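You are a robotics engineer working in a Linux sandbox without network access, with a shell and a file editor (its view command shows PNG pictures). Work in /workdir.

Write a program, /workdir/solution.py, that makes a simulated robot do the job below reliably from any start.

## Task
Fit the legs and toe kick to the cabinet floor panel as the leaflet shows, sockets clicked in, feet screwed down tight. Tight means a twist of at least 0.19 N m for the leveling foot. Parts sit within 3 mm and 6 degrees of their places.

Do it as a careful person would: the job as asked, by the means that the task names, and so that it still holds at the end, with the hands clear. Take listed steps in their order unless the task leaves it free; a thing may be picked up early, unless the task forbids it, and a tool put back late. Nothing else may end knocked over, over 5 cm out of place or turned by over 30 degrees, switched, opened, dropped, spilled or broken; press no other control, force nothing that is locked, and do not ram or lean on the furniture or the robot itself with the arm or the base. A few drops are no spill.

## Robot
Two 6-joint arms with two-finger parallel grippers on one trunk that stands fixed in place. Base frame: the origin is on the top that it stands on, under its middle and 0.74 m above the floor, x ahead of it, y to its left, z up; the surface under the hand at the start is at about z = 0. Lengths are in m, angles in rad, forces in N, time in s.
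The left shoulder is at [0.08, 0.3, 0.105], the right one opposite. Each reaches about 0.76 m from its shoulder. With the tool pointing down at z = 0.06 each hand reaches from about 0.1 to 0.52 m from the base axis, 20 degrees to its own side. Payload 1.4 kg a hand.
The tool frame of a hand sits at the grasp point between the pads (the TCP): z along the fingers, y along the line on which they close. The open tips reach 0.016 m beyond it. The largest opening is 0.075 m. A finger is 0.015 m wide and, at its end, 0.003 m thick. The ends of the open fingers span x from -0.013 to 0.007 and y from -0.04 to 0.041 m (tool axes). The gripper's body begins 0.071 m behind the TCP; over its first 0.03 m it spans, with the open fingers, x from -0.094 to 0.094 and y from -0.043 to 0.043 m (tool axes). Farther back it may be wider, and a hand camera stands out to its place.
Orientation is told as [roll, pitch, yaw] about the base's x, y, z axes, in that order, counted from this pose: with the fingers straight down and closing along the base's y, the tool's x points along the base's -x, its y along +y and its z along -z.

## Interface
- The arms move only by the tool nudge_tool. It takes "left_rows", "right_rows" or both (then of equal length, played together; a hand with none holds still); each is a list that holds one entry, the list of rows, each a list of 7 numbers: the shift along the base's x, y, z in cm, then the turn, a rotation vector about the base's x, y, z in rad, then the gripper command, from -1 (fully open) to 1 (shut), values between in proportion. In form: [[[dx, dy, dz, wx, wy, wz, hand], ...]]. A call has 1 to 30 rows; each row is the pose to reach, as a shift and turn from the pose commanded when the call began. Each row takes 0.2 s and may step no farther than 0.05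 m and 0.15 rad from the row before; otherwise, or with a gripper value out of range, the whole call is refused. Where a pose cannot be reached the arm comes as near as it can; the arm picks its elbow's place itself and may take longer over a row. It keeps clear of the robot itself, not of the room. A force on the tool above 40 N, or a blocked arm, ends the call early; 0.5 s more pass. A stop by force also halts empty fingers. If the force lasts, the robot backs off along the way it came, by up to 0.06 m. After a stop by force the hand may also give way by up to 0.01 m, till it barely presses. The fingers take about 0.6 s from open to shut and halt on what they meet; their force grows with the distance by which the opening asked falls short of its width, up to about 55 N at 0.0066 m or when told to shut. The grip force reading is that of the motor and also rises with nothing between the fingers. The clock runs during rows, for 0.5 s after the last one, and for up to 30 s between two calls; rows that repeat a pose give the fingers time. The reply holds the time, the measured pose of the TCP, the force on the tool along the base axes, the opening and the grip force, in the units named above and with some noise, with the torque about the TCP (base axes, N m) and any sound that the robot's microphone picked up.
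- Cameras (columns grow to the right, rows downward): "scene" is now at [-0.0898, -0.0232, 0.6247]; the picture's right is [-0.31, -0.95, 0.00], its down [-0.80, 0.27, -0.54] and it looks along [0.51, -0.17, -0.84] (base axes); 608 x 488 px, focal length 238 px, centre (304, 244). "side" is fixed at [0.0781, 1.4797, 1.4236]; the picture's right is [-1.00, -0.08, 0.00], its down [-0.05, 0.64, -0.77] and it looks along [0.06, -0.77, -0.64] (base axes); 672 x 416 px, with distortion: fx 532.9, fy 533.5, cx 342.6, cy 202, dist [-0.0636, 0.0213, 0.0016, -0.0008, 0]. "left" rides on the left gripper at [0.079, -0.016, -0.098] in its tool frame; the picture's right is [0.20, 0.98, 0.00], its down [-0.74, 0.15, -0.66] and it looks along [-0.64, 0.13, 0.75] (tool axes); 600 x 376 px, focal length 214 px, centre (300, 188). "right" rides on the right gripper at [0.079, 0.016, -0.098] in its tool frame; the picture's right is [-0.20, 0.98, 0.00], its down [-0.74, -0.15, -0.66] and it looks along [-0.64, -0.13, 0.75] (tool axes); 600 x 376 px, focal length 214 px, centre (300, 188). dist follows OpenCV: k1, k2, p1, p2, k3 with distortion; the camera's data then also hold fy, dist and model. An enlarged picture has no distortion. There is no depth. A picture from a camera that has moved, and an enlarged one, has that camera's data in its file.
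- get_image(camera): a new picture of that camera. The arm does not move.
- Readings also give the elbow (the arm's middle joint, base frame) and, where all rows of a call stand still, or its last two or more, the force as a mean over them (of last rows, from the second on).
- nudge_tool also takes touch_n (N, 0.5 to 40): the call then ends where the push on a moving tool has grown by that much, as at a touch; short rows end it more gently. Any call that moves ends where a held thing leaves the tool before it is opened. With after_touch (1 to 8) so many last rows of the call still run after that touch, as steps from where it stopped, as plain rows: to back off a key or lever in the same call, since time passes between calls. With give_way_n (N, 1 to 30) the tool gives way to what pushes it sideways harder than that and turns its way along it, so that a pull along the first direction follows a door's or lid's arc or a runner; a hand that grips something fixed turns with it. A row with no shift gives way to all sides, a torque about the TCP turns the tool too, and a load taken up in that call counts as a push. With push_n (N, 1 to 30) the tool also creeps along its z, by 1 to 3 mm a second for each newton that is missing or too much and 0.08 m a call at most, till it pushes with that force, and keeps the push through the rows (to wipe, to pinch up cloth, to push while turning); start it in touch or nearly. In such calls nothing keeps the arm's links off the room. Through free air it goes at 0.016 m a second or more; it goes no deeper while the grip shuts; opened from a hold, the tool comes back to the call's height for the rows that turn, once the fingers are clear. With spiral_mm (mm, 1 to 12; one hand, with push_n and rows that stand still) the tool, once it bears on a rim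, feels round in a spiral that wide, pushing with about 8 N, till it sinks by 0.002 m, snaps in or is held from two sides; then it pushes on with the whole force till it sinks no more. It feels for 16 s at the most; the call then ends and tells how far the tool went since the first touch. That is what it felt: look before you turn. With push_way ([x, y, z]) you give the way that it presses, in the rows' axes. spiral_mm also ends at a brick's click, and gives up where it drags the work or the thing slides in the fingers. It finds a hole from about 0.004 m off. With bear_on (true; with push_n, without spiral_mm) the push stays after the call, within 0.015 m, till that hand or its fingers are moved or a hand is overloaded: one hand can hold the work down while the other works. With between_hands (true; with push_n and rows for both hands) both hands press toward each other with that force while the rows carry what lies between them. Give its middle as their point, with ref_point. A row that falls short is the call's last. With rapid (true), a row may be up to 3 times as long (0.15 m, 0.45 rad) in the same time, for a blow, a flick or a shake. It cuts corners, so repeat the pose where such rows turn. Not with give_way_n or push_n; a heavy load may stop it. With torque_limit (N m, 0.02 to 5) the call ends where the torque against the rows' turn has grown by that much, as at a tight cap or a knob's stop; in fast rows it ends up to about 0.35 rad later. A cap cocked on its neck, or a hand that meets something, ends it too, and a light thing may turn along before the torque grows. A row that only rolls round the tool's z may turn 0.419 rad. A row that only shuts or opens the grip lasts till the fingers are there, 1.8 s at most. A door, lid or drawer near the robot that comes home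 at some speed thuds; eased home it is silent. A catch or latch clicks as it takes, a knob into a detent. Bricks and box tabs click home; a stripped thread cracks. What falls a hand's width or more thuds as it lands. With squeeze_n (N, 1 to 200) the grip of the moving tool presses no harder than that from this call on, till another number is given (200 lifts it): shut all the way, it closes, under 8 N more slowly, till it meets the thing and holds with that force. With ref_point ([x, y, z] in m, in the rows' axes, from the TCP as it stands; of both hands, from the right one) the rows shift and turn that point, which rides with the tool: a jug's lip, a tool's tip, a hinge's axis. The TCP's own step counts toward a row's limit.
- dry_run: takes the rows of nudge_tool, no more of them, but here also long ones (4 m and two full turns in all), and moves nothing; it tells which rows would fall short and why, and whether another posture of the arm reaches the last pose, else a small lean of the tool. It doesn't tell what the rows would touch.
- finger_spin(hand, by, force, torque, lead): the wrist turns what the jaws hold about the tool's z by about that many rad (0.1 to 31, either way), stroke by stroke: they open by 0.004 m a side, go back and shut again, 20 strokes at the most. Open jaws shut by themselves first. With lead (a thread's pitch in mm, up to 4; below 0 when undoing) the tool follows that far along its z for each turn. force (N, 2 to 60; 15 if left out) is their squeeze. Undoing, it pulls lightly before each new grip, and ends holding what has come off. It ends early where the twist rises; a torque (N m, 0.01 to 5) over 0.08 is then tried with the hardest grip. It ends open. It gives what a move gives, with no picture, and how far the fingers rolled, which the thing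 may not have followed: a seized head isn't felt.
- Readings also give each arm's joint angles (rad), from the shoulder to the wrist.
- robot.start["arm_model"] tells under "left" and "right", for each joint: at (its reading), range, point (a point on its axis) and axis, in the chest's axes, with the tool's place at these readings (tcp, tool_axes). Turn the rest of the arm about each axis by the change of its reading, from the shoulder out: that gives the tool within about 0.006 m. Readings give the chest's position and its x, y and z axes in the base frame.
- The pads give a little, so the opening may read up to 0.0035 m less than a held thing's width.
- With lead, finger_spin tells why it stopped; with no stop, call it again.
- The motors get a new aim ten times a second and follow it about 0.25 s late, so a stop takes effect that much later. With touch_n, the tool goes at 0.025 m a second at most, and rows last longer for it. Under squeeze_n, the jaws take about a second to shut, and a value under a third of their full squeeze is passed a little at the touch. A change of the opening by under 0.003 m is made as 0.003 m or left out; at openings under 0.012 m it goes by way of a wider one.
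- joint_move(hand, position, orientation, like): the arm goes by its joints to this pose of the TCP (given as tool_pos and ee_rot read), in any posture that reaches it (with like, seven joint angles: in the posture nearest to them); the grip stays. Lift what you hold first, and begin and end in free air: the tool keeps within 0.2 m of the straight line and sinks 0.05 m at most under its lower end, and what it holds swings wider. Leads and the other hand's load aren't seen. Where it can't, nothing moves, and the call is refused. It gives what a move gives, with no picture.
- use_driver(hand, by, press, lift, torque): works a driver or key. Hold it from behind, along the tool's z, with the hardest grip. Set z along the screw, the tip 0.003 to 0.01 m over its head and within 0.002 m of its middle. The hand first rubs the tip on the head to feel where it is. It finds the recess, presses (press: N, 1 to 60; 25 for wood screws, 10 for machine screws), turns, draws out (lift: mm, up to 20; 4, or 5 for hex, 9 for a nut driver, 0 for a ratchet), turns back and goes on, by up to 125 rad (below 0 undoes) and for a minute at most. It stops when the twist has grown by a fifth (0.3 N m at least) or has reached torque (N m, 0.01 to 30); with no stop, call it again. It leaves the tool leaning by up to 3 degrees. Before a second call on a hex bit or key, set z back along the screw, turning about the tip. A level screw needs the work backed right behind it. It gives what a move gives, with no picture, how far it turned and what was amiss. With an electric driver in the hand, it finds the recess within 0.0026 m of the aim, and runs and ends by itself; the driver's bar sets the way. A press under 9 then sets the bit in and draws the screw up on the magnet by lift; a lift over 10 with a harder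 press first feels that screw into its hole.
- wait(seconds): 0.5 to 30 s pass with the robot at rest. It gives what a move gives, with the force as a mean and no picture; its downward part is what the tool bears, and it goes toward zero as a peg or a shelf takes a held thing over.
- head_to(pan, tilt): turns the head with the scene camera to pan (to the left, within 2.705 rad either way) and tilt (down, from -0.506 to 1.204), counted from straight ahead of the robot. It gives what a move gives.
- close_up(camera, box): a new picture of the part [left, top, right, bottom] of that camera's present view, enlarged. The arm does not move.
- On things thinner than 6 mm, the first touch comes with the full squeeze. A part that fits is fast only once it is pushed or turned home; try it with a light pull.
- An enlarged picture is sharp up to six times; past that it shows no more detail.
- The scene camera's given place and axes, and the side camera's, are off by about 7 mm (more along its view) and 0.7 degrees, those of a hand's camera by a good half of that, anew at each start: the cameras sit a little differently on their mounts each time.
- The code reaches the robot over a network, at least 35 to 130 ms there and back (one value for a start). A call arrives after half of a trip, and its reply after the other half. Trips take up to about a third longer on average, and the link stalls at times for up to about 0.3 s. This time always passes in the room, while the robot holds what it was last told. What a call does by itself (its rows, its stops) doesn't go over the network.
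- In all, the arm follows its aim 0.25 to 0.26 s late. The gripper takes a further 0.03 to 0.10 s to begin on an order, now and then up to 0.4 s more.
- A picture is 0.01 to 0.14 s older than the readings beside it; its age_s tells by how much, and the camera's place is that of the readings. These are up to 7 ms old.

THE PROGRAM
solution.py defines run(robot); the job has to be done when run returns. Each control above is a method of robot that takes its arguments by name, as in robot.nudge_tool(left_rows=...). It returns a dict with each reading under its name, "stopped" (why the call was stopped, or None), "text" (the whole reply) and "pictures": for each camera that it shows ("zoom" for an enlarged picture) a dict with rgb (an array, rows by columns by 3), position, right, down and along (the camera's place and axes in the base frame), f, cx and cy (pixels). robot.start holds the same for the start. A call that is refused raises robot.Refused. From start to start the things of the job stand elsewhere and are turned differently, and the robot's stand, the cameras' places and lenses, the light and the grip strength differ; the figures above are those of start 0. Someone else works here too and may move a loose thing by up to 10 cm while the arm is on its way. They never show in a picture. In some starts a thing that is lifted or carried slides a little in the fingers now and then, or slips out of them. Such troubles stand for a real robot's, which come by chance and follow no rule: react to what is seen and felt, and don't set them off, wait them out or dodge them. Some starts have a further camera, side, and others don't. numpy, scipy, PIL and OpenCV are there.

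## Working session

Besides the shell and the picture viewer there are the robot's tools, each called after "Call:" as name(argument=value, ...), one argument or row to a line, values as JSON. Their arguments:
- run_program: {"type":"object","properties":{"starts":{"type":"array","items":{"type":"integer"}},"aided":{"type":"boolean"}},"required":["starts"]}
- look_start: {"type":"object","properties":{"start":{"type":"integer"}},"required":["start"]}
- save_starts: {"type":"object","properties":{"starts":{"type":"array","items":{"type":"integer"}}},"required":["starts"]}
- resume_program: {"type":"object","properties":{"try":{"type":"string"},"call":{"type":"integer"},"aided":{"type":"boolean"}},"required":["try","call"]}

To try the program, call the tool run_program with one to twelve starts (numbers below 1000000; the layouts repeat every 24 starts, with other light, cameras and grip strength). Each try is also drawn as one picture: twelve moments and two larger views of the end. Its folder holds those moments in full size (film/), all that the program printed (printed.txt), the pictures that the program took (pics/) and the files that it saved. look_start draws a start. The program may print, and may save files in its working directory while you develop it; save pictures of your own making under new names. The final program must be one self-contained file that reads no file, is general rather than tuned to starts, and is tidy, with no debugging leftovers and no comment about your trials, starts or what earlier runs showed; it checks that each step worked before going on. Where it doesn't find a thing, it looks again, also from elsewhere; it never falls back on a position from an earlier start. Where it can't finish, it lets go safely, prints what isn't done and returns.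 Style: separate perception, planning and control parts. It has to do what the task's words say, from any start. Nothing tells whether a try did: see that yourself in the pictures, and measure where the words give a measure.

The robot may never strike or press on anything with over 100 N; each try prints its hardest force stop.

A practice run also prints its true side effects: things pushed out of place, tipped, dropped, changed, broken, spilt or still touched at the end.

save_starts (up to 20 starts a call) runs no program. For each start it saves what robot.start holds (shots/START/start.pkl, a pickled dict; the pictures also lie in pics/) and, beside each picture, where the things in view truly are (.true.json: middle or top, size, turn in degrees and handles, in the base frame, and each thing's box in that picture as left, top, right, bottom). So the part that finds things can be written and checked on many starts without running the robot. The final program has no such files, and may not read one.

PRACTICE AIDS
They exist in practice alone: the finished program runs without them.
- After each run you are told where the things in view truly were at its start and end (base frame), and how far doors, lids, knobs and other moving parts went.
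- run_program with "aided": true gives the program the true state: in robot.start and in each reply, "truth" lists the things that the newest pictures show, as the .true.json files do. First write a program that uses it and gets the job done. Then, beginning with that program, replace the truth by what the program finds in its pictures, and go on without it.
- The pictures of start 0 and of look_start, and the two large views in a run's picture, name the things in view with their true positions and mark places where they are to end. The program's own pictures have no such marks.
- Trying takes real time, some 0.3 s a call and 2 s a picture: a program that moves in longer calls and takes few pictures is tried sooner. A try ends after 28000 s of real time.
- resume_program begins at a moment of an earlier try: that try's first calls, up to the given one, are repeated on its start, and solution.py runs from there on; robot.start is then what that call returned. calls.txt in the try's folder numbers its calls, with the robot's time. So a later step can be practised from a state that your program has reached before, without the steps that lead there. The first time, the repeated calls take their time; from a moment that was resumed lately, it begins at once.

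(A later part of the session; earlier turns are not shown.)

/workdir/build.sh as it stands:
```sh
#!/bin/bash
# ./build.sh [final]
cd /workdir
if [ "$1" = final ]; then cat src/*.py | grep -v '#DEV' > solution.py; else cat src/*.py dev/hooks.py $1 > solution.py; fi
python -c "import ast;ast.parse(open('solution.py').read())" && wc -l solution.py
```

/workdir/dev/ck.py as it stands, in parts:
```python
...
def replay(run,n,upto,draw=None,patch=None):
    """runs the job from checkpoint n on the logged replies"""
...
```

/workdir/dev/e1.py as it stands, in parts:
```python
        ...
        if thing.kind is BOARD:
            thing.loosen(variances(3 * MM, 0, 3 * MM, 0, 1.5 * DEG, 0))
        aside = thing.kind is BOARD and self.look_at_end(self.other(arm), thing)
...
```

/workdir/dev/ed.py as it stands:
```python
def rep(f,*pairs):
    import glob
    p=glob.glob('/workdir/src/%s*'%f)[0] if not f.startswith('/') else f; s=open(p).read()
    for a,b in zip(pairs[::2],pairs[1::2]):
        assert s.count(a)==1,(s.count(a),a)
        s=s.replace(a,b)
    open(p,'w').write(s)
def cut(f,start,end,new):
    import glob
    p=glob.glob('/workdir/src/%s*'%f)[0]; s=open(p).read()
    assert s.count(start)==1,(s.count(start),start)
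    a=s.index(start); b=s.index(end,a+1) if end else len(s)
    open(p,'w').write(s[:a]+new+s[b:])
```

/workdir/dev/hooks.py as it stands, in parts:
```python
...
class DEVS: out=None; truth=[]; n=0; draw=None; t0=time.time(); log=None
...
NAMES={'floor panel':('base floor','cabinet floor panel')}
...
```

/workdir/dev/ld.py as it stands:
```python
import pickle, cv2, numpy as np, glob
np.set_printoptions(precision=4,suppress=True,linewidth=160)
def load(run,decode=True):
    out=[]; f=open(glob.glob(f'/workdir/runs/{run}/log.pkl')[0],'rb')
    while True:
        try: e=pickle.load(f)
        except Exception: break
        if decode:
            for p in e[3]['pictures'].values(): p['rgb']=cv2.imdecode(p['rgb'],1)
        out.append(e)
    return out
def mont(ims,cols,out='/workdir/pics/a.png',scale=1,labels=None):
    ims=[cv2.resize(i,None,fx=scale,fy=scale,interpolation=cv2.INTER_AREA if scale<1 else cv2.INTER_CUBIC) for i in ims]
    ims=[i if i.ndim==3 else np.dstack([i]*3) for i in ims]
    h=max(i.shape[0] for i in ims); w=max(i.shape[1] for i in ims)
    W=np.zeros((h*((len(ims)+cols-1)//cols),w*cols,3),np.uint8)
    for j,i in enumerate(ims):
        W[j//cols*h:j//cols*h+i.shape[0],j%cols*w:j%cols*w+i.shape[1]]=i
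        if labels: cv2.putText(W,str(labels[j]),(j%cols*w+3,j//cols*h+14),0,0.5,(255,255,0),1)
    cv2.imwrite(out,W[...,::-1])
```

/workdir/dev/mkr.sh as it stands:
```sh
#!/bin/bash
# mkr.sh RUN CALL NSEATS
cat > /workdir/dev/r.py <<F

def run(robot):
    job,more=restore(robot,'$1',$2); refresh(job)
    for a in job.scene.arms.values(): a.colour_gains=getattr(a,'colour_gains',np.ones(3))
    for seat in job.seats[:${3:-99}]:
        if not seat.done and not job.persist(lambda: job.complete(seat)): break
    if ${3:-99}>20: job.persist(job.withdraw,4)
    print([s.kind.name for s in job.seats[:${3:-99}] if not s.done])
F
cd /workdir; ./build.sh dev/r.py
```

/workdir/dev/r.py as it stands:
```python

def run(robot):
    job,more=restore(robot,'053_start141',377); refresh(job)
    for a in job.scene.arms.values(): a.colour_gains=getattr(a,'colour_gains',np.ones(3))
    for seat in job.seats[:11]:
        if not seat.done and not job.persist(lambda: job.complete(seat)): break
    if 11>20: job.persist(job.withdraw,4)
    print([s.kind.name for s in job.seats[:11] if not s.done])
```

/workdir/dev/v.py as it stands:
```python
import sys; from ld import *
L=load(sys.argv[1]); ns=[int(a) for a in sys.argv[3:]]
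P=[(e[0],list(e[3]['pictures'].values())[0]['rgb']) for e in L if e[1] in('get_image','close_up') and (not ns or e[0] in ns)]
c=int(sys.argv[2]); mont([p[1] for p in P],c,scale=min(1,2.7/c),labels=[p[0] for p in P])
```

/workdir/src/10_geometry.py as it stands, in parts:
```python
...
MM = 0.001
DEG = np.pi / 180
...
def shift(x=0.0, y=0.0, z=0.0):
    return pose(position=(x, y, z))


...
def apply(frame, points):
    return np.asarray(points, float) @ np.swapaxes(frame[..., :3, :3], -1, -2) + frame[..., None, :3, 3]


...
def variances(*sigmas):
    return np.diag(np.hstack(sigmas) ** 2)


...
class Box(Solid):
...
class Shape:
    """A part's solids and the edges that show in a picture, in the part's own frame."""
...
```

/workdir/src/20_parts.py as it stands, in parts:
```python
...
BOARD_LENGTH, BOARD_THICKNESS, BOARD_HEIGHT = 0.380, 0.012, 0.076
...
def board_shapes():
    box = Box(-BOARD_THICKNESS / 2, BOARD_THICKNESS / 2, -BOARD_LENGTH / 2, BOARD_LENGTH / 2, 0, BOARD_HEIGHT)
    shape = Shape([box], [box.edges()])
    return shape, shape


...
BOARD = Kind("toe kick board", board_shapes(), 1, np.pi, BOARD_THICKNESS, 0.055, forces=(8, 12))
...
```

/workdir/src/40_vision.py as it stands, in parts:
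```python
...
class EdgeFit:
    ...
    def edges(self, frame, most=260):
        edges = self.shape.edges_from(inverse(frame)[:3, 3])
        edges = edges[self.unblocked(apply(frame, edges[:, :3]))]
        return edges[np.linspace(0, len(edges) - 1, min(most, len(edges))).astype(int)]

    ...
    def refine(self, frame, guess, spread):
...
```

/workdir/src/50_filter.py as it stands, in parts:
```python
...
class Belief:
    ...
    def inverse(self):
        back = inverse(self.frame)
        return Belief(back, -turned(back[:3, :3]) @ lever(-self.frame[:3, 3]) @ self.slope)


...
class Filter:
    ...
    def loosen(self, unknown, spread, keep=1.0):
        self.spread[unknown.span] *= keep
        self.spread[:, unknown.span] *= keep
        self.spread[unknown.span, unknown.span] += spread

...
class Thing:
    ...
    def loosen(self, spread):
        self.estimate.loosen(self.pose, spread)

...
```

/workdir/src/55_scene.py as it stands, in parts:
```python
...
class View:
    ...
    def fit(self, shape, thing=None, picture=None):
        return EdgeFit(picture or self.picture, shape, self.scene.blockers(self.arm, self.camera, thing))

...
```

```bash
cd /workdir; grep -E "CARRY|aside|lined|pushed| at |FITTED|MOVED|SETBACK|track toe" runs/054_start141/out.txt | sed "s/'name': //; s/'size': \[[^]]*\], //; s/  */ /g" | cut -c1-210 | head -130
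```

```text
[377 0s] CARRY right toe kick board [0.37 0.08 0. ] [ 0.41 -0.17 0.03] True 6.516926751911981 [ 23.51 -23.51 87.75]
[380 5s] track toe kick board q 0.74 n 244 s 3.0 d 0.35 [373 80 5] True err [ 7.7 -0.3 0.5] yaw 0.2 tilt 0/0.1
[381 6s] track toe kick board q 0.86 n 62 s 5.3 d 0.36 [372 79 4] True err [ 7.4 -0.5 0.3] yaw 0.2 tilt 0/0.2
[383 8s] track toe kick board q 0.77 n 260 s 8.7 d 0.31 [373 78 5] True err [ 7.5 -1.6 0.8] yaw 0.2 tilt 0/0.1
[384 9s] track toe kick board q 0.82 n 72 s 4.4 d 0.31 [372 79 4] True err [ 7.3 -0.8 0.2] yaw 0.4 tilt 0/0.2
[388 16s] track toe kick board q 0.75 n 196 s 1.8 d 0.20 [372 80 4] True err [ 7.1 -0. 0.4] yaw 0.3 tilt 0/0.1
[389 17s] track toe kick board q 0.74 n 195 s 1.1 d 0.20 [372 80 4] True err [ 7. -0.1 0.4] yaw 0.4 tilt 0/0.1
[391 19s] track toe kick board q 0.66 n 206 s 3.1 d 0.18 [372 79 4] True err [ 7.3 -0.6 0.4] yaw 0.2 tilt 0/0.1
[400 56s] MOVED toe kick board 0.25 [ 2.26 -2.08 -24.5 -10.58 -40.37 -6.51]
[400 56s] track toe kick board q 0.73 n 260 s 23.9 d 0.46 [ 415 -183 47] True err [7.5 0.4 2. ] yaw 0.2 tilt 3/4.1
[401 58s] track toe kick board q 0.86 n 149 s 7.5 d 0.47 [ 416 -186 45] True err [ 9.5 -2.1 0.2] yaw -0.2 tilt 3/3.8
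[401 58s] aside True [41.79 -2.59 73.7 ] [ 1.93 -1.92 -0.57]
[402 59s] track toe kick board q 0.68 n 100 s 10.8 d 0.18 [ 414 -185 46] True err [ 7.6 -0.8 1.1] yaw 0.2 tilt 3/3.7
[403 61s] track toe kick board q 0.68 n 101 s 1.0 d 0.18 [ 414 -185 46] True err [ 7.8 -1.1 1. ] yaw 0.0 tilt 3/3.7
[407 74s] track toe kick board q 0.76 n 260 s 0.6 d 0.45 [ 406 -171 58] True err [ 9.6 -1.1 -0.5] yaw 0.4 tilt 1/0.4
[408 75s] track toe kick board q 0.87 n 146 s 1.3 d 0.45 [ 406 -171 57] True err [ 9.6 -1.2 -0.6] yaw 0.4 tilt 1/0.6
[408 75s] aside True [40.09 -0.92 75.44] [ 1.92 -1.93 -0.56]
[409 76s] track toe kick board q 0.69 n 106 s 3.9 d 0.18 [ 405 -171 58] True err [ 8.3 -0.4 -0. ] yaw 0.5 tilt 1/0.8
[410 77s] track toe kick board q 0.70 n 107 s 1.1 d 0.18 [ 405 -171 58] True err [ 8.2 -0.4 -0.1] yaw 0.4 tilt 1/0.8
[411 81s] at [ 0.6 3.77 -4.61 6.94 -6.16 5.68]
[412 84s] at [ -0.73 1.49 -12.11 -7.09 10.62 0.69]
[412 84s] at [ -0.73 1.49 -12.11 -7.09 10.62 0.69]
[416 98s] pushed 8 [ 1.53 2.79 13.35 9.16 -20.15 -4.16] 
[417 99s] track toe kick board q 0.76 n 260 s 10.1 d 0.45 [ 407 -163 40] True err [ 8.7 -2.7 -0.6] yaw -0.2 tilt 6/5.7
[418 101s] track toe kick board q 0.83 n 152 s 11.5 d 0.45 [ 406 -162 40] True err [ 8.1 -1.8 -0.1] yaw 0.1 tilt 6/5.6
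[418 101s] aside True [34.1 -0.26 77.91] [ 1.98 -1.97 -0.47]
[419 102s] MOVED toe kick board 0.59 [-1.14 0.36 -3.58 -2.13 30.38 11.11]
[419 102s] track toe kick board q 0.82 n 98 s 11.8 d 0.19 [ 405 -162 36] True err [ 7.7 -1.5 -3.7] yaw 0.6 tilt 6/5.5
[420 103s] track toe kick board q 0.82 n 96 s 2.8 d 0.19 [ 405 -162 36] True err [ 8. -1.7 -4.3] yaw 0.5 tilt 6/5.4
[420 103s] at [ -1.01 8.27 -16.72 90.66 18.65 2.02]
[425 132s] pushed 12 [ -0.02 -6.47 -5.08 -17.18 7.71 -3.8 ] 
[426 132s] track toe kick board q 0.72 n 260 s 5.2 d 0.46 [ 407 -174 24] True err [ 9.9 -1.5 -0.1] yaw 0.3 tilt 1/0.2
[427 134s] track toe kick board q 0.85 n 148 s 12.8 d 0.47 [ 408 -175 23] True err [10.9 -2.2 -0.6] yaw 0.3 tilt 1/0.7
[427 134s] aside True [33.65 0.15 79.72] [ 1.97 -1.97 -0.43]
[428 135s] track toe kick board q 0.87 n 95 s 8.1 d 0.19 [ 407 -175 23] True err [ 9.4 -1.9 -1.5] yaw 0.1 tilt 1/0.5
[429 137s] track toe kick board q 0.87 n 94 s 2.3 d 0.19 [ 407 -175 23] True err [ 9.7 -2. -1.4] yaw 0.2 tilt 1/0.5
[429 137s] lined up [ 0.65 -4.23 -2.69 -1.4 -6.75 1.47] {'toe kick board', 'centre': [0.397, -0.173, 0.062], 'yaw': 90.0, 'tilt': 1, 'foot_top_z': [0.024, 0.101]}
[432 150s] track toe kick board q 0.76 n 260 s 0.8 d 0.46 [ 406 -169 30] True err [10.1 -0.6 -1.1] yaw 0.5 tilt 1/0.6
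[433 153s] track toe kick board q 0.86 n 150 s 2.2 d 0.46 [ 407 -170 30] True err [10.4 -1. -1.4] yaw 0.3 tilt 1/0.6
[433 153s] aside True [34.54 -0.15 80.41] [ 1.97 -1.98 -0.44]
[434 155s] track toe kick board q 0.88 n 94 s 4.9 d 0.19 [ 406 -170 29] True err [ 9.4 -1.2 -2. ] yaw 0.3 tilt 1/0.4
[435 157s] track toe kick board q 0.89 n 94 s 2.1 d 0.19 [ 406 -170 29] True err [ 9.4 -1.2 -2. ] yaw 0.3 tilt 1/0.4
[435 157s] lined up [-0.78 0.66 3.74 0.21 -5.72 2.52] {'toe kick board', 'centre': [0.396, -0.169, 0.069], 'yaw': 90.0, 'tilt': 1, 'foot_top_z': [0.03, 0.107]}
[440 167s] track toe kick board q 0.85 n 183 s 0.5 d 0.33 [ 407 -170 24] True err [ 8.2 -0.9 0.4] yaw 0.3 tilt 4/2.3
[441 168s] track toe kick board q 0.92 n 89 s 5.0 d 0.33 [ 407 -169 23] True err [ 8.7 -0.2 -0.8] yaw 0.2 tilt 4/3.0
[443 171s] track toe kick board q 0.82 n 182 s 1.5 d 0.33 [ 407 -169 24] True err [ 9.3 -0.4 -0.4] yaw 0.1 tilt 4/3.0
[444 171s] track toe kick board q 0.86 n 84 s 1.9 d 0.33 [ 407 -169 23] True err [ 9.4 -0.3 -0.8] yaw 0.3 tilt 4/3.2
[444 171s] FITTED toe kick board [ 0.64 1.59 -2.3 0.63 55.6 1.59]
[444 171s] SETBACK the toe kick board doesn't sit in its place 
[444 171s] CARRY right toe kick board [ 0.41 -0.17 0.02] [ 0.41 -0.17 0.03] True 4.691362866038979 [ 15.69 15.69 -89. ]
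[446 174s] track toe kick board q 0.86 n 187 s 3.9 d 0.32 [ 407 -170 23] True err [ 8.9 -0.8 -1.3] yaw 0.2 tilt 4/3.1
[447 175s] track toe kick board q 0.85 n 80 s 13.3 d 0.32 [ 407 -169 23] True err [ 9.3 0.4 -1.3] yaw 0.4 tilt 4/3.2
[450 179s] track toe kick board q 0.78 n 75 s 4.8 d 0.31 [ 407 -170 23] True err [ 9.3 -0.6 -0.6] yaw 0.3 tilt 4/3.1
[451 180s] track toe kick board q 0.83 n 64 s 1.3 d 0.31 [ 407 -169 23] True err [ 9.2 -0.2 -0.7] yaw 0.3 tilt 4/3.2
[455 184s] track toe kick board q 0.75 n 152 s 18.7 d 0.24 [ 406 -169 23] True err [ 7.8 -0.2 -1.1] yaw 0.4 tilt 4/3.2
[456 185s] track toe kick board q 0.75 n 152 s 4.9 d 0.24 [ 406 -169 23] True err [ 8.3 -0.2 -1. ] yaw 0.3 tilt 4/3.3
[458 187s] track toe kick board q 0.82 n 141 s 2.9 d 0.22 [ 406 -169 23] True err [ 8.5 -0.3 -1. ] yaw 0.2 tilt 4/3.3
[465 204s] track toe kick board q 0.83 n 185 s 0.2 d 0.44 [ 404 -174 59] True err [ 9.2 -2.8 0.4] yaw -0.2 tilt 3/2.1
[466 205s] track toe kick board q 0.87 n 121 s 0.3 d 0.44 [ 404 -174 59] True err [ 9.3 -3.3 0.1] yaw -0.3 tilt 3/2.2
[466 205s] aside True [-24.72 0.09 58.01] [2.02 2.03 0.36]
[467 206s] track toe kick board q 0.74 n 67 s 4.6 d 0.20 [ 403 -175 58] True err [ 8.3 -4. -0.7] yaw 0.1 tilt 3/2.1
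[468 207s] track toe kick board q 0.74 n 68 s 2.0 d 0.20 [ 403 -175 58] True err [ 8.4 -4.1 -0.9] yaw 0.1 tilt 3/2.0
[472 220s] track toe kick board q 0.81 n 186 s 0.4 d 0.44 [ 404 -174 56] True err [ 8.9 -2.5 -0.6] yaw -0.1 tilt 1/1.0
[473 221s] track toe kick board q 0.87 n 122 s 1.4 d 0.44 [ 404 -175 56] True err [ 8.9 -3.3 -0.8] yaw -0.4 tilt 1/1.1
[473 221s] aside True [-25.76 0.22 58.46] [2.03 2.03 0.36]
[474 222s] track toe kick board q 0.85 n 68 s 4.0 d 0.20 [ 404 -175 56] True err [ 8.6 -3.9 -1.3] yaw 0.0 tilt 1/0.9
[475 223s] track toe kick board q 0.85 n 68 s 1.8 d 0.20 [ 404 -175 56] True err [ 8.7 -4. -1.5] yaw 0.0 tilt 1/0.9
[476 227s] at [ 0.02 -2.95 -6.69 -9.78 -0.91 -3.85]
[476 227s] at [ 0.02 -2.95 -6.69 -9.78 -0.91 -3.85]
[476 227s] at [ 0.02 -2.95 -6.69 -9.78 -0.91 -3.85]
[480 240s] pushed 8 [ 0.46 -6.25 -2.43 -16.67 0.13 -0.69] 
[481 241s] track toe kick board q 0.83 n 177 s 2.2 d 0.46 [ 408 -174 24] True err [ 9.5 -1.4 -0.3] yaw 0.2 tilt 0/0.2
[482 242s] track toe kick board q 0.88 n 113 s 1.3 d 0.46 [ 408 -175 23] True err [ 9.6 -2.2 -0.7] yaw -0.1 tilt 0/0.1
[482 242s] aside True [-23.87 0.51 59.47] [2.04 2.03 0.34]
[483 243s] track toe kick board q 0.83 n 68 s 6.6 d 0.20 [ 407 -176 23] True err [ 8.8 -2.8 -1.2] yaw 0.2 tilt 0/0.2
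[484 244s] track toe kick board q 0.83 n 68 s 4.4 d 0.20 [ 407 -176 23] True err [ 8.8 -2.8 -1.3] yaw 0.2 tilt 0/0.2
[484 244s] lined up [ 0.17 -5.2 -2.78 -3.65 -1.7 -1.14] {'toe kick board', 'centre': [0.398, -0.173, 0.062], 'yaw': 90.0, 'tilt': 0, 'foot_top_z': [0.024, 0.1]}
[487 256s] track toe kick board q 0.82 n 179 s 1.1 d 0.45 [ 406 -172 26] True err [ 9.2 -1.7 -0.9] yaw -0.0 tilt 1/0.1
[488 257s] track toe kick board q 0.87 n 113 s 2.2 d 0.45 [ 406 -173 26] True err [ 9.3 -2.7 -1.2] yaw -0.4 tilt 1/0.2
[488 257s] aside True [-25.6 0.25 59.44] [2.03 2.03 0.34]
[489 258s] track toe kick board q 0.84 n 68 s 5.2 d 0.20 [ 406 -173 25] True err [ 8.7 -3.4 -1.8] yaw 0.0 tilt 1/0.1
[490 260s] track toe kick board q 0.84 n 67 s 3.5 d 0.20 [ 406 -174 25] True err [ 8.7 -3.5 -2. ] yaw 0.0 tilt 1/0.2
[490 260s] lined up [-1.03 -2.87 -0.45 -3.39 -1.66 -4.78] {'toe kick board', 'centre': [0.397, -0.17, 0.065], 'yaw': 90.0, 'tilt': 1, 'foot_top_z': [0.026, 0.103]}
[493 269s] track toe kick board q 0.80 n 185 s 0.6 d 0.45 [ 408 -170 29] True err [ 9.9 -1.7 -0.7] yaw 0.3 tilt 0/0.5
[494 270s] track toe kick board q 0.86 n 117 s 0.9 d 0.45 [ 408 -170 29] True err [ 9.9 -2.3 -0.9] yaw 0.1 tilt 0/0.3
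[494 270s] aside True [-24.42 0.12 59.97] [2.04 2.03 0.34]
[495 272s] track toe kick board q 0.85 n 68 s 2.6 d 0.20 [ 408 -170 29] True err [ 9.2 -2.3 -1.1] yaw 0.3 tilt 0/0.5
[496 273s] track toe kick board q 0.85 n 68 s 2.2 d 0.20 [ 408 -170 29] True err [ 9.2 -2.3 -1.2] yaw 0.3 tilt 0/0.5
[496 273s] lined up [ 0.67 0.29 3.36 -2.04 -8.44 1.73] {'toe kick board', 'centre': [0.398, -0.168, 0.068], 'yaw': 90.0, 'tilt': 0, 'foot_top_z': [0.03, 0.106]}
[501 280s] track toe kick board q 0.85 n 211 s 0.4 d 0.45 [ 407 -169 24] True err [ 9.5 -0.6 0.2] yaw 0.2 tilt 4/2.7
[502 280s] track toe kick board q 0.86 n 116 s 3.0 d 0.45 [ 407 -169 24] True err [ 9.7 -0.7 -0.5] yaw 0.3 tilt 4/3.1
[505 284s] track toe kick board q 0.83 n 222 s 3.8 d 0.31 [ 407 -169 23] True err [ 9.6 -0.8 -1. ] yaw 0.3 tilt 4/3.0
[506 285s] track toe kick board q 0.80 n 82 s 5.9 d 0.31 [ 407 -169 23] True err [10.1 -0.5 -1.2] yaw 0.2 tilt 4/3.4
[506 285s] FITTED toe kick board [ 0.16 2.15 -2.25 0.2 57.89 1.56]
[506 285s] SETBACK the toe kick board doesn't sit in its place 
[506 285s] CARRY right toe kick board [ 0.41 -0.17 0.02] [ 0.41 -0.17 0.03] True 4.076481041574314 [ 15.69 15.69 -89. ]
[508 287s] track toe kick board q 0.84 n 218 s 3.2 d 0.34 [ 407 -167 23] True err [ 9.7 0.8 -1.5] yaw 0.3 tilt 4/3.3
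[509 288s] track toe kick board q 0.85 n 71 s 3.8 d 0.34 [ 407 -168 23] True err [10.2 0.2 -1.5] yaw 0.3 tilt 4/3.4
[511 290s] track toe kick board q 0.86 n 75 s 16.1 d 0.30 [ 407 -169 23] True err [ 9.8 -1.2 -1. ] yaw 0.0 tilt 4/3.3
[512 291s] track toe kick board q 0.76 n 67 s 3.3 d 0.30 [ 406 -168 23] True err [ 9.8 -0.3 -1.3] yaw 0.2 tilt 4/3.5
[515 293s] track toe kick board q 0.78 n 152 s 14.5 d 0.24 [ 405 -168 23] True err [ 8.6 -0.3 -1.1] yaw 0.3 tilt 4/3.5
[516 294s] track toe kick board q 0.82 n 153 s 1.0 d 0.24 [ 406 -168 23] True err [ 9.1 -0.3 -1.1] yaw 0.3 tilt 4/3.5
[518 297s] track toe kick board q 0.84 n 140 s 2.8 d 0.22 [ 406 -168 23] True err [ 9.2 -0.4 -1.2] yaw 0.1 tilt 4/3.5
[525 313s] track toe kick board q 0.74 n 171 s 2.0 d 0.43 [ 405 -173 63] True err [ 9.4 -0.8 0.4] yaw 0.2 tilt 2/1.1
[526 314s] track toe kick board q 0.82 n 121 s 4.6 d 0.43 [ 405 -174 63] True err [ 9.5 -1. -0.3] yaw 0.3 tilt 2/1.3
[526 314s] aside True [-21.88 0.48 56.37] [2.03 2.02 0.34]
[527 314s] track toe kick board q 0.78 n 67 s 11.5 d 0.19 [ 405 -174 62] True err [ 9.6 -1.5 -0.5] yaw 0.1 tilt 2/0.9
[528 315s] track toe kick board q 0.79 n 67 s 2.6 d 0.19 [ 405 -174 62] True err [ 9.6 -1.5 -0.8] yaw 0.1 tilt 2/0.9
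[532 327s] track toe kick board q 0.70 n 179 s 0.3 d 0.43 [ 406 -174 55] True err [10.5 -1.2 -0.6] yaw 0.0 tilt 2/0.8
[533 328s] track toe kick board q 0.82 n 124 s 2.3 d 0.43 [ 406 -173 56] True err [10.4 -1.1 -0.3] yaw 0.2 tilt 2/1.0
[533 328s] aside True [-22.36 1.71 57.69] [2.03 2.01 0.33]
[534 329s] track toe kick board q 0.80 n 67 s 7.9 d 0.19 [ 405 -174 55] True err [ 9.8 -1.6 -1.2] yaw 0.2 tilt 2/1.1
[535 330s] track toe kick board q 0.81 n 67 s 3.3 d 0.19 [ 405 -174 55] True err [ 9.8 -1.6 -1.3] yaw 0.2 tilt 2/1.1
[536 334s] at [ 0.53 -0.88 -10.18 -4.87 4.27 -1.99]
[536 334s] at [ 0.53 -0.88 -10.18 -4.87 4.27 -1.99]
[536 334s] at [ 0.53 -0.88 -10.18 -4.87 4.27 -1.99]
[540 348s] pushed 8 [ 0.5 -3.76 -2.24 -13.61 1.74 -3.55] 
[541 349s] track toe kick board q 0.74 n 157 s 1.4 d 0.45 [ 408 -174 25] True err [ 9.6 -0.5 0.9] yaw 0.3 tilt 1/0.2
[542 351s] track toe kick board q 0.84 n 125 s 5.3 d 0.45 [ 407 -173 24] True err [ 9.5 -0.5 -0.1] yaw 0.2 tilt 1/0.1
[542 351s] aside True [-21.28 1.38 57.76] [2.05 2.02 0.33]
[543 352s] track toe kick board q 0.77 n 66 s 9.9 d 0.19 [ 407 -174 24] True err [ 8.9 -1. -0.5] yaw 0.3 tilt 1/0.3
[544 353s] track toe kick board q 0.80 n 67 s 5.6 d 0.19 [ 407 -174 24] True err [ 8.8 -1. -0.5] yaw 0.2 tilt 1/0.3
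[544 353s] lined up [-0. -3.28 -1.67 -1.47 4.95 -1.21] {'toe kick board', 'centre': [0.398, -0.173, 0.062], 'yaw': 90.0, 'tilt': 1, 'foot_top_z': [0.024, 0.101]}
[547 365s] track toe kick board q 0.74 n 161 s 1.1 d 0.45 [ 407 -172 25] True err [ 9.2 -0.8 0.2] yaw 0.7 tilt 1/0.1
[548 367s] track toe kick board q 0.85 n 127 s 7.4 d 0.45 [ 407 -172 24] True err [10.1 -1.2 -0.9] yaw 0.4 tilt 1/0.3
[548 367s] aside True [-22.19 0.87 58.09] [2.05 2.02 0.34]
[549 368s] track toe kick board q 0.85 n 67 s 4.8 d 0.19 [ 406 -173 24] True err [ 9.3 -1.7 -1.1] yaw 0.3 tilt 1/0.3
[550 369s] track toe kick board q 0.86 n 67 s 2.8 d 0.19 [ 406 -173 24] True err [ 9.2 -1.7 -1.1] yaw 0.3 tilt 1/0.3
[550 369s] lined up [-0.64 -2.05 -1.31 -2.38 5.19 0.75] {'toe kick board', 'centre': [0.397, -0.171, 0.063], 'yaw': 90.0, 'tilt': 1, 'foot_top_z': [0.024, 0.101]}
[553 381s] track toe kick board q 0.72 n 162 s 0.7 d 0.44 [ 407 -171 26] True err [ 9.7 -0.4 -0. ] yaw 0.4 tilt 1/0.0
```

```bash
cd /workdir; grep -E "^\[(46[5-8]|48[12]|50[12]) " runs/054_start141/out.txt | grep track | sed "s/  */ /g" | cut -c1-150; cd dev; python v.py 054_start141 3 400 401 465 466 440 441 >/dev/null
```

```text
[465 204s] track floor panel q 0.75 n 135 s 0.5 d 0.43 [ 308 -171 1] True err [ 8.2 -0.8 0.7] yaw 0.2 tilt 0/0.1
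[465 204s] track leg post q 0.62 n 146 s 1.2 d 0.34 [362 -36 23] True err [ 7.4 -0.9 1. ] yaw 0.5 tilt 0/0.0
[465 204s] track kick board clip q 0.54 n 84 s 1.9 d 0.34 [363 -36 22] True err [ 7.8 -1. -0.3] yaw 0.7 tilt 0/0.2
[465 204s] track leg socket q 0.82 n 52 s 26.6 d 0.35 [362 -35 8] True err [ 6.9 0.4 -0.2] yaw 0.5 tilt 0/0.3
[465 204s] track toe kick board q 0.83 n 185 s 0.2 d 0.44 [ 404 -174 59] True err [ 9.2 -2.8 0.4] yaw -0.2 tilt 3/2.1
[466 205s] track leg post q 0.70 n 119 s 14.2 d 0.34 [363 -35 23] True err [ 7.6 -0.5 1.4] yaw 0.5 tilt 0/0.1
[466 205s] track toe kick board q 0.87 n 121 s 0.3 d 0.44 [ 404 -174 59] True err [ 9.3 -3.3 0.1] yaw -0.3 tilt 3/2.2
[467 206s] track floor panel q 0.91 n 168 s 4.1 d 0.28 [ 308 -172 0] True err [ 8.3 -1.6 -0.3] yaw 0.1 tilt 0/0.2
[467 206s] track toe kick board q 0.74 n 67 s 4.6 d 0.20 [ 403 -175 58] True err [ 8.3 -4. -0.7] yaw 0.1 tilt 3/2.1
[467 206s] track leg socket q 0.77 n 83 s 0.8 d 0.32 [232 -36 8] True err [ 7.2 -0.8 0.1] yaw -0.1 tilt 0/0.3
[468 207s] track floor panel q 0.89 n 160 s 1.5 d 0.28 [ 308 -171 0] True err [ 7.8 -1.1 0.3] yaw 0.1 tilt 0/0.1
[468 207s] track toe kick board q 0.74 n 68 s 2.0 d 0.20 [ 403 -175 58] True err [ 8.4 -4.1 -0.9] yaw 0.1 tilt 3/2.0
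[468 207s] track leg socket q 0.77 n 80 s 0.8 d 0.32 [232 -36 8] True err [ 7.2 -0.8 0. ] yaw -0.1 tilt 0/0.3
[481 240s] track leg post q 0.61 n 146 s 0.2 d 0.34 [362 -36 23] True err [ 7.5 -0.6 0.7] yaw 0.5 tilt 0/0.0
[481 241s] track toe kick board q 0.83 n 177 s 2.2 d 0.46 [ 408 -174 24] True err [ 9.5 -1.4 -0.3] yaw 0.2 tilt 0/0.2
[482 242s] track leg post q 0.73 n 137 s 2.3 d 0.34 [363 -36 23] True err [ 7.8 -0.7 0.8] yaw 0.5 tilt 0/0.0
[482 242s] track toe kick board q 0.88 n 113 s 1.3 d 0.46 [ 408 -175 23] True err [ 9.6 -2.2 -0.7] yaw -0.1 tilt 0/0.1
[501 280s] track leg post q 0.65 n 147 s 0.3 d 0.36 [363 -36 23] True err [ 7.6 -1.1 0.8] yaw 0.5 tilt 0/0.0
[501 280s] track toe kick board q 0.85 n 211 s 0.4 d 0.45 [ 407 -169 24] True err [ 9.5 -0.6 0.2] yaw 0.2 tilt 4/2.7
[502 280s] track leg post q 0.74 n 133 s 2.5 d 0.36 [363 -36 23] True err [ 7.9 -1.1 1. ] yaw 0.5 tilt 0/0.1
[502 280s] track toe kick board q 0.86 n 116 s 3.0 d 0.45 [ 407 -169 24] True err [ 9.7 -0.7 -0.5] yaw 0.3 tilt 4/3.1
```

View /workdir/pics/a.png

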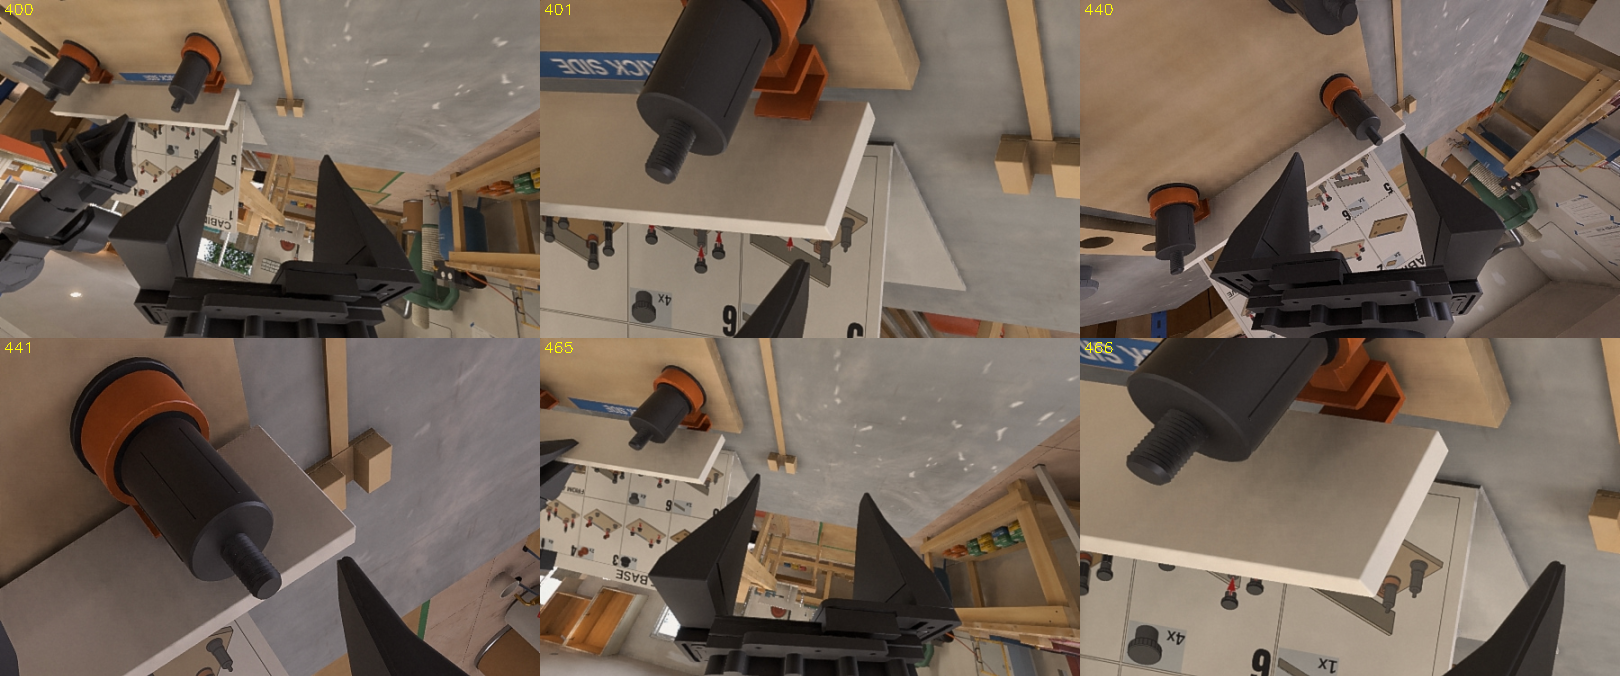

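```bash
cd /workdir/dev; cat > t22.py <<'E'
from ck import *
import io
res=[]
def shape(t,h,l=0.0):
    b=Box(-0.006+t,0.006-t,-0.19+l,0.19-l,h,0.076-h); return Shape([b],[b.edges()])
V=[(0,0),(0.0002,0.0002),(0,0.0002),(0.0002,0),(0.0004,0.0004)]
S=[shape(*v) for v in V]
def draw(tag,view,thing,m,extra):
    if thing.kind is not BOARD or not m or tag!='track' or m.count<75: return
    T={t['name']:t for t in DEVS.truth}
    b=[t for t in DEVS.truth if t['name']=='toe kick board']; p=[t for t in DEVS.truth if t['name'] in NAMES['floor panel']]
    if not b: return
    sc=view.scene
    P=shift(0.3,-0.17,0)   # true panel
    cam=P@inverse(sc.panel.frame)@view.camera
    row=[DEVS.n,view.arm.hand=='left',view.picture.focal>300,thing.held]
    for s in S:
        mm=view.fit(s,thing).refine(m.frame,m.frame,variances([5*MM]*3,[1*DEG]*3))
        c=apply(cam@mm.frame,[0,0,0.038])[0]; row+=list(1e3*(c-b[0]['centre']))+[mm.quality]
    res.append(row)
so=sys.stdout; sys.stdout=io.StringIO()
try: replay('054_start141',377,570,draw)
finally: sys.stdout=so
R=np.array(res,float); np.set_printoptions(precision=2,suppress=True,linewidth=200)
for name,sel in (('left wide',(R[:,1]==1)&(R[:,2]==0)),('left zoom',(R[:,1]==1)&(R[:,2]==1)),('right wide',(R[:,1]==0)&(R[:,2]==0)),('right zoom',(R[:,1]==0)&(R[:,2]==1))):
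    for held in (0,1):
        s=sel&(R[:,3]==held)
        if s.any(): print(name,held,s.sum(),*[R[s][:,4+4*k:8+4*k].mean(0) for k in range(len(V))])
E
python t22.py
```

```text
Traceback (most recent call last):
  File "/workdir/dev/t22.py", line 22, in <module>
    try: replay('054_start141',377,570,draw)
         ~~~~~~^^^^^^^^^^^^^^^^^^^^^^^^^^^^^
  File "/workdir/dev/ck.py", line 31, in replay
    if not seat.done: job.complete(seat)
                      ~~~~~~~~~~~~^^^^^^
  File "<string>", line 2484, in complete
  File "<string>", line 2431, in check
ck.Setback: the toe kick board doesn't sit in its place
```

```bash
cd /workdir/dev; sed -i 's/if not seat.done: job.complete(seat)$/if not seat.done: job.persist(lambda: job.complete(seat))/' ck.py; python t22.py
```

```text
left wide 0 4 [ 1.9   0.06 -0.98  0.8 ] [0.95 0.52 0.19 0.8 ] [ 1.57  0.17 -0.61  0.8 ] [ 1.29  0.41 -0.18  0.79] [-0.17  0.94  1.41  0.79]
left wide 1 16 [ 2.14 -0.67 -0.84  0.77] [0.58 0.35 0.23 0.76] [ 1.43 -0.22 -0.33  0.76] [ 1.29 -0.1  -0.29  0.76] [-0.94  1.32  1.27  0.76]
left zoom 0 1 [ 2.6   0.06 -1.68  0.87] [-0.31  0.88  0.47  0.86] [ 1.7   0.34 -0.97  0.87] [ 0.57  0.59 -0.24  0.86] [-3.39  1.69  2.72  0.85]
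left zoom 1 16 [ 2.9  -1.24 -1.79  0.86] [ 0.41  0.09 -0.07  0.85] [ 2.01 -0.73 -1.16  0.86] [ 1.28 -0.43 -0.69  0.85] [-2.26  1.44  1.77  0.83]
right wide 0 16 [ 1.69  0.03 -5.37  0.82] [ 0.85  0.07 -2.24  0.83] [ 1.44  0.01 -5.    0.82] [ 1.14  0.08 -2.64  0.83] [0.05 0.05 0.62 0.82]
right wide 1 10 [ 1.62 -0.2  -4.7   0.87] [ 1.11 -0.19 -2.39  0.87] [ 1.6  -0.21 -4.49  0.87] [ 1.12 -0.19 -2.59  0.87] [ 0.61 -0.18 -0.17  0.86]
right zoom 0 4 [ 3.3   1.18 -3.23  0.9 ] [ 1.    0.73 -1.12  0.89] [ 2.55  1.06 -2.49  0.89] [ 1.73  0.86 -1.84  0.9 ] [-1.34  0.32  1.01  0.89]
```

```bash
cd /workdir/dev; python - <<'E'
from ed import *
rep('20','''    box = Box(-BOARD_THICKNESS / 2, BOARD_THICKNESS / 2, -BOARD_LENGTH / 2, BOARD_LENGTH / 2, 0, BOARD_HEIGHT)
''','''    inset = 0.22 * MM  # its eased edges make it look a little smaller than it is
    half_thickness, half_length = BOARD_THICKNESS / 2 - inset, BOARD_LENGTH / 2 - inset
    box = Box(-half_thickness, half_thickness, -half_length, half_length, inset, BOARD_HEIGHT - inset)
''')
rep('80',"thing.loosen(variances(3 * MM, 0, 3 * MM, 0, 1.5 * DEG, 0))","thing.loosen(variances(1.5 * MM, 0, 2 * MM, 0, 1.5 * DEG, 0))")
E
cd ..; dev/mkr.sh 053_start141 377 11
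```

```text
2609 solution.py
```

Call:
resume_program(
  try="runs/053_start141",
  call=377,
  aided=true,
)

```text
start 141: the program ran to its end; ended at 710 s after 52 calls; force stops 0; side effects: none; picture: runs/055_start141/film.png
truly, at the start (base frame, m): leg post middle [0.21, -0.425, 0.057], turned -90.0 degrees; leg post middle [0.28, -0.425, 0.057], turned -90.0 degrees; leg post middle [0.35, -0.425, 0.057], turned -90.0 degrees; leg post middle [0.42, -0.425, 0.057], turned -90.0 degrees; kick board clip middle [0.385, 0.166, 0.015], turned -123.0 degrees; kick board clip middle [0.386, 0.273, 0.015], turned -110.0 degrees; toe kick board middle [0.365, 0.08, 0.042], turned 0.0 degrees; leg socket middle [0.124, 0.049, 0.019], turned -74.0 degrees; leveling foot middle [0.121, -0.454, 0.02], turned -79.0 degrees; leg socket middle [0.174, 0.184, 0.019], turned -100.0 degrees; leveling foot middle [0.098, -0.595, 0.02], turned -83.0 degrees; leg socket middle [0.288, 0.16, 0.019], turned -79.0 degrees; leveling foot middle [0.389, -0.535, 0.02], turned -53.0 degrees; leg socket middle [0.289, 0.272, 0.019], turned -29.0 degrees; leveling foot middle [0.223, -0.539, 0.02], turned -43.0 degrees; cabinet floor panel middle [0.3, -0.17, 0.009], turned -90.0 degrees
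truly, at the end (base frame, m): leg post middle [0.225, -0.305, 0.075], turned -91.0 degrees; leg post middle [0.225, -0.035, 0.075], turned -32.0 degrees; leg post middle [0.355, -0.305, 0.075], turned -90.0 degrees; leg post middle [0.355, -0.035, 0.075], turned -31.0 degrees; kick board clip middle [0.37, -0.305, 0.038], turned -90.0 degrees; kick board clip middle [0.37, -0.036, 0.038], turned -90.0 degrees; toe kick board middle [0.4, -0.17, 0.062], turned 90.0 degrees; leg socket middle [0.355, -0.305, 0.027], turned -150.0 degrees; leveling foot middle [0.121, -0.454, 0.02], turned -79.0 degrees; leg socket middle [0.225, -0.305, 0.027], turned -31.0 degrees; leveling foot middle [0.098, -0.595, 0.02], turned -83.0 degrees; leg socket middle [0.225, -0.035, 0.027], turned -91.0 degrees; leveling foot middle [0.389, -0.535, 0.02], turned -53.0 degrees; leg socket middle [0.355, -0.035, 0.027], turned -91.0 degrees; leveling foot middle [0.223, -0.539, 0.02], turned -43.0 degrees; cabinet floor panel middle [0.3, -0.17, 0.009], turned -90.0 degrees
[]
```

```bash
cd /workdir; grep -E "CARRY|aside|lined|pushed| at |FITTED|MOVED|SETBACK" runs/055_start141/out.txt | sed "s/'name': //; s/'size': \[[^]]*\], //; s/  */ /g" | cut -c1-170 | head -60
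```

```text
[377 0s] CARRY right toe kick board [0.37 0.08 0. ] [ 0.41 -0.17 0.03] True 6.516926751911981 [ 23.51 -23.51 87.75]
[401 61s] aside True [25.59 -0.25 53.83] [ 1.92 -1.93 -0.55]
[408 79s] aside True [24.69 -0.31 54.98] [ 1.92 -1.93 -0.53]
[411 86s] at [ -1. -0.21 -10.74 -3.25 6.17 -0.07]
[411 86s] at [ -1. -0.21 -10.74 -3.25 6.17 -0.07]
[411 86s] at [ -1. -0.21 -10.74 -3.25 6.17 -0.07]
[415 101s] pushed 8 [-0.19 0.2 -1.21 1.92 1.62 -0.04] 
[417 105s] aside True [24.21 -0.2 55.49] [ 1.91 -1.93 -0.52]
[419 108s] lined up [-0.35 0.14 -0.92 -0.06 0.77 0.5 ] {'toe kick board', 'centre': [0.398, -0.17, 0.062], 'yaw': 90.0, 'tilt': 0, 'foot_top_z': [0.024, 0.1]}
[429 126s] FITTED toe kick board [-0.37 -0.11 -1.05 0.85 48.93 0.28]
```

```bash
cd /workdir; dev/mkr.sh 053_start137 242 6
```

```text
2609 solution.py
```

Call:
resume_program(
  try="runs/053_start137",
  call=242,
  aided=true,
)

```text
start 137: the program ran to its end; ended at 575 s after 78 calls; force stops 0; side effects: none; picture: runs/056_start137/film.png
truly, at the start (base frame, m): leg post middle [0.21, -0.425, 0.057], turned -90.0 degrees; leg post middle [0.28, -0.425, 0.057], turned -90.0 degrees; leg post middle [0.35, -0.425, 0.057], turned -90.0 degrees; leg post middle [0.42, -0.425, 0.057], turned -90.0 degrees; kick board clip middle [0.395, 0.156, 0.015], turned -97.0 degrees; kick board clip middle [0.392, 0.267, 0.015], turned -59.0 degrees; toe kick board middle [0.358, 0.081, 0.042], turned 0.0 degrees; leg socket middle [0.103, 0.127, 0.019], turned -85.0 degrees; leveling foot middle [0.092, -0.483, 0.02], turned -65.0 degrees; leg socket middle [0.159, 0.225, 0.019], turned -58.0 degrees; leveling foot middle [0.205, -0.631, 0.02], turned -114.0 degrees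; leg socket middle [0.293, 0.163, 0.019], turned -74.0 degrees; leveling foot middle [0.3, -0.506, 0.02], turned -72.0 degrees; leg socket middle [0.263, 0.275, 0.019], turned -44.0 degrees; leveling foot middle [0.334, -0.632, 0.02], turned -37.0 degrees
truly, at the end (base frame, m): leg post middle [0.28, -0.425, 0.057], turned -90.0 degrees; leg post middle [0.35, -0.425, 0.057], turned -90.0 degrees; leg post middle [0.42, -0.425, 0.057], turned -90.0 degrees; kick board clip middle [0.369, -0.304, 0.037], turned -89.0 degrees; kick board clip middle [0.367, -0.034, 0.037], turned -90.0 degrees; toe kick board middle [0.358, 0.081, 0.042], turned 0.0 degrees; leg socket middle [0.352, -0.034, 0.027], turned -150.0 degrees; leveling foot middle [0.092, -0.483, 0.02], turned -65.0 degrees; leg socket middle [0.225, -0.305, 0.027], turned 91.0 degrees; leveling foot middle [0.205, -0.631, 0.02], turned -114.0 degrees; leg socket middle [0.355, -0.304, 0.027], turned -150.0 degrees; leveling foot middle [0.3, -0.506, 0.02], turned -72.0 degrees; leg socket middle [0.222, -0.035, 0.027], turned -90.0 degrees; cabinet floor panel middle [0.299, -0.17, 0.009], turned -89.0 degrees; cabinet base leaflet middle [0.6, -0.211, 0.133], turned -92.0 degrees
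[]
```

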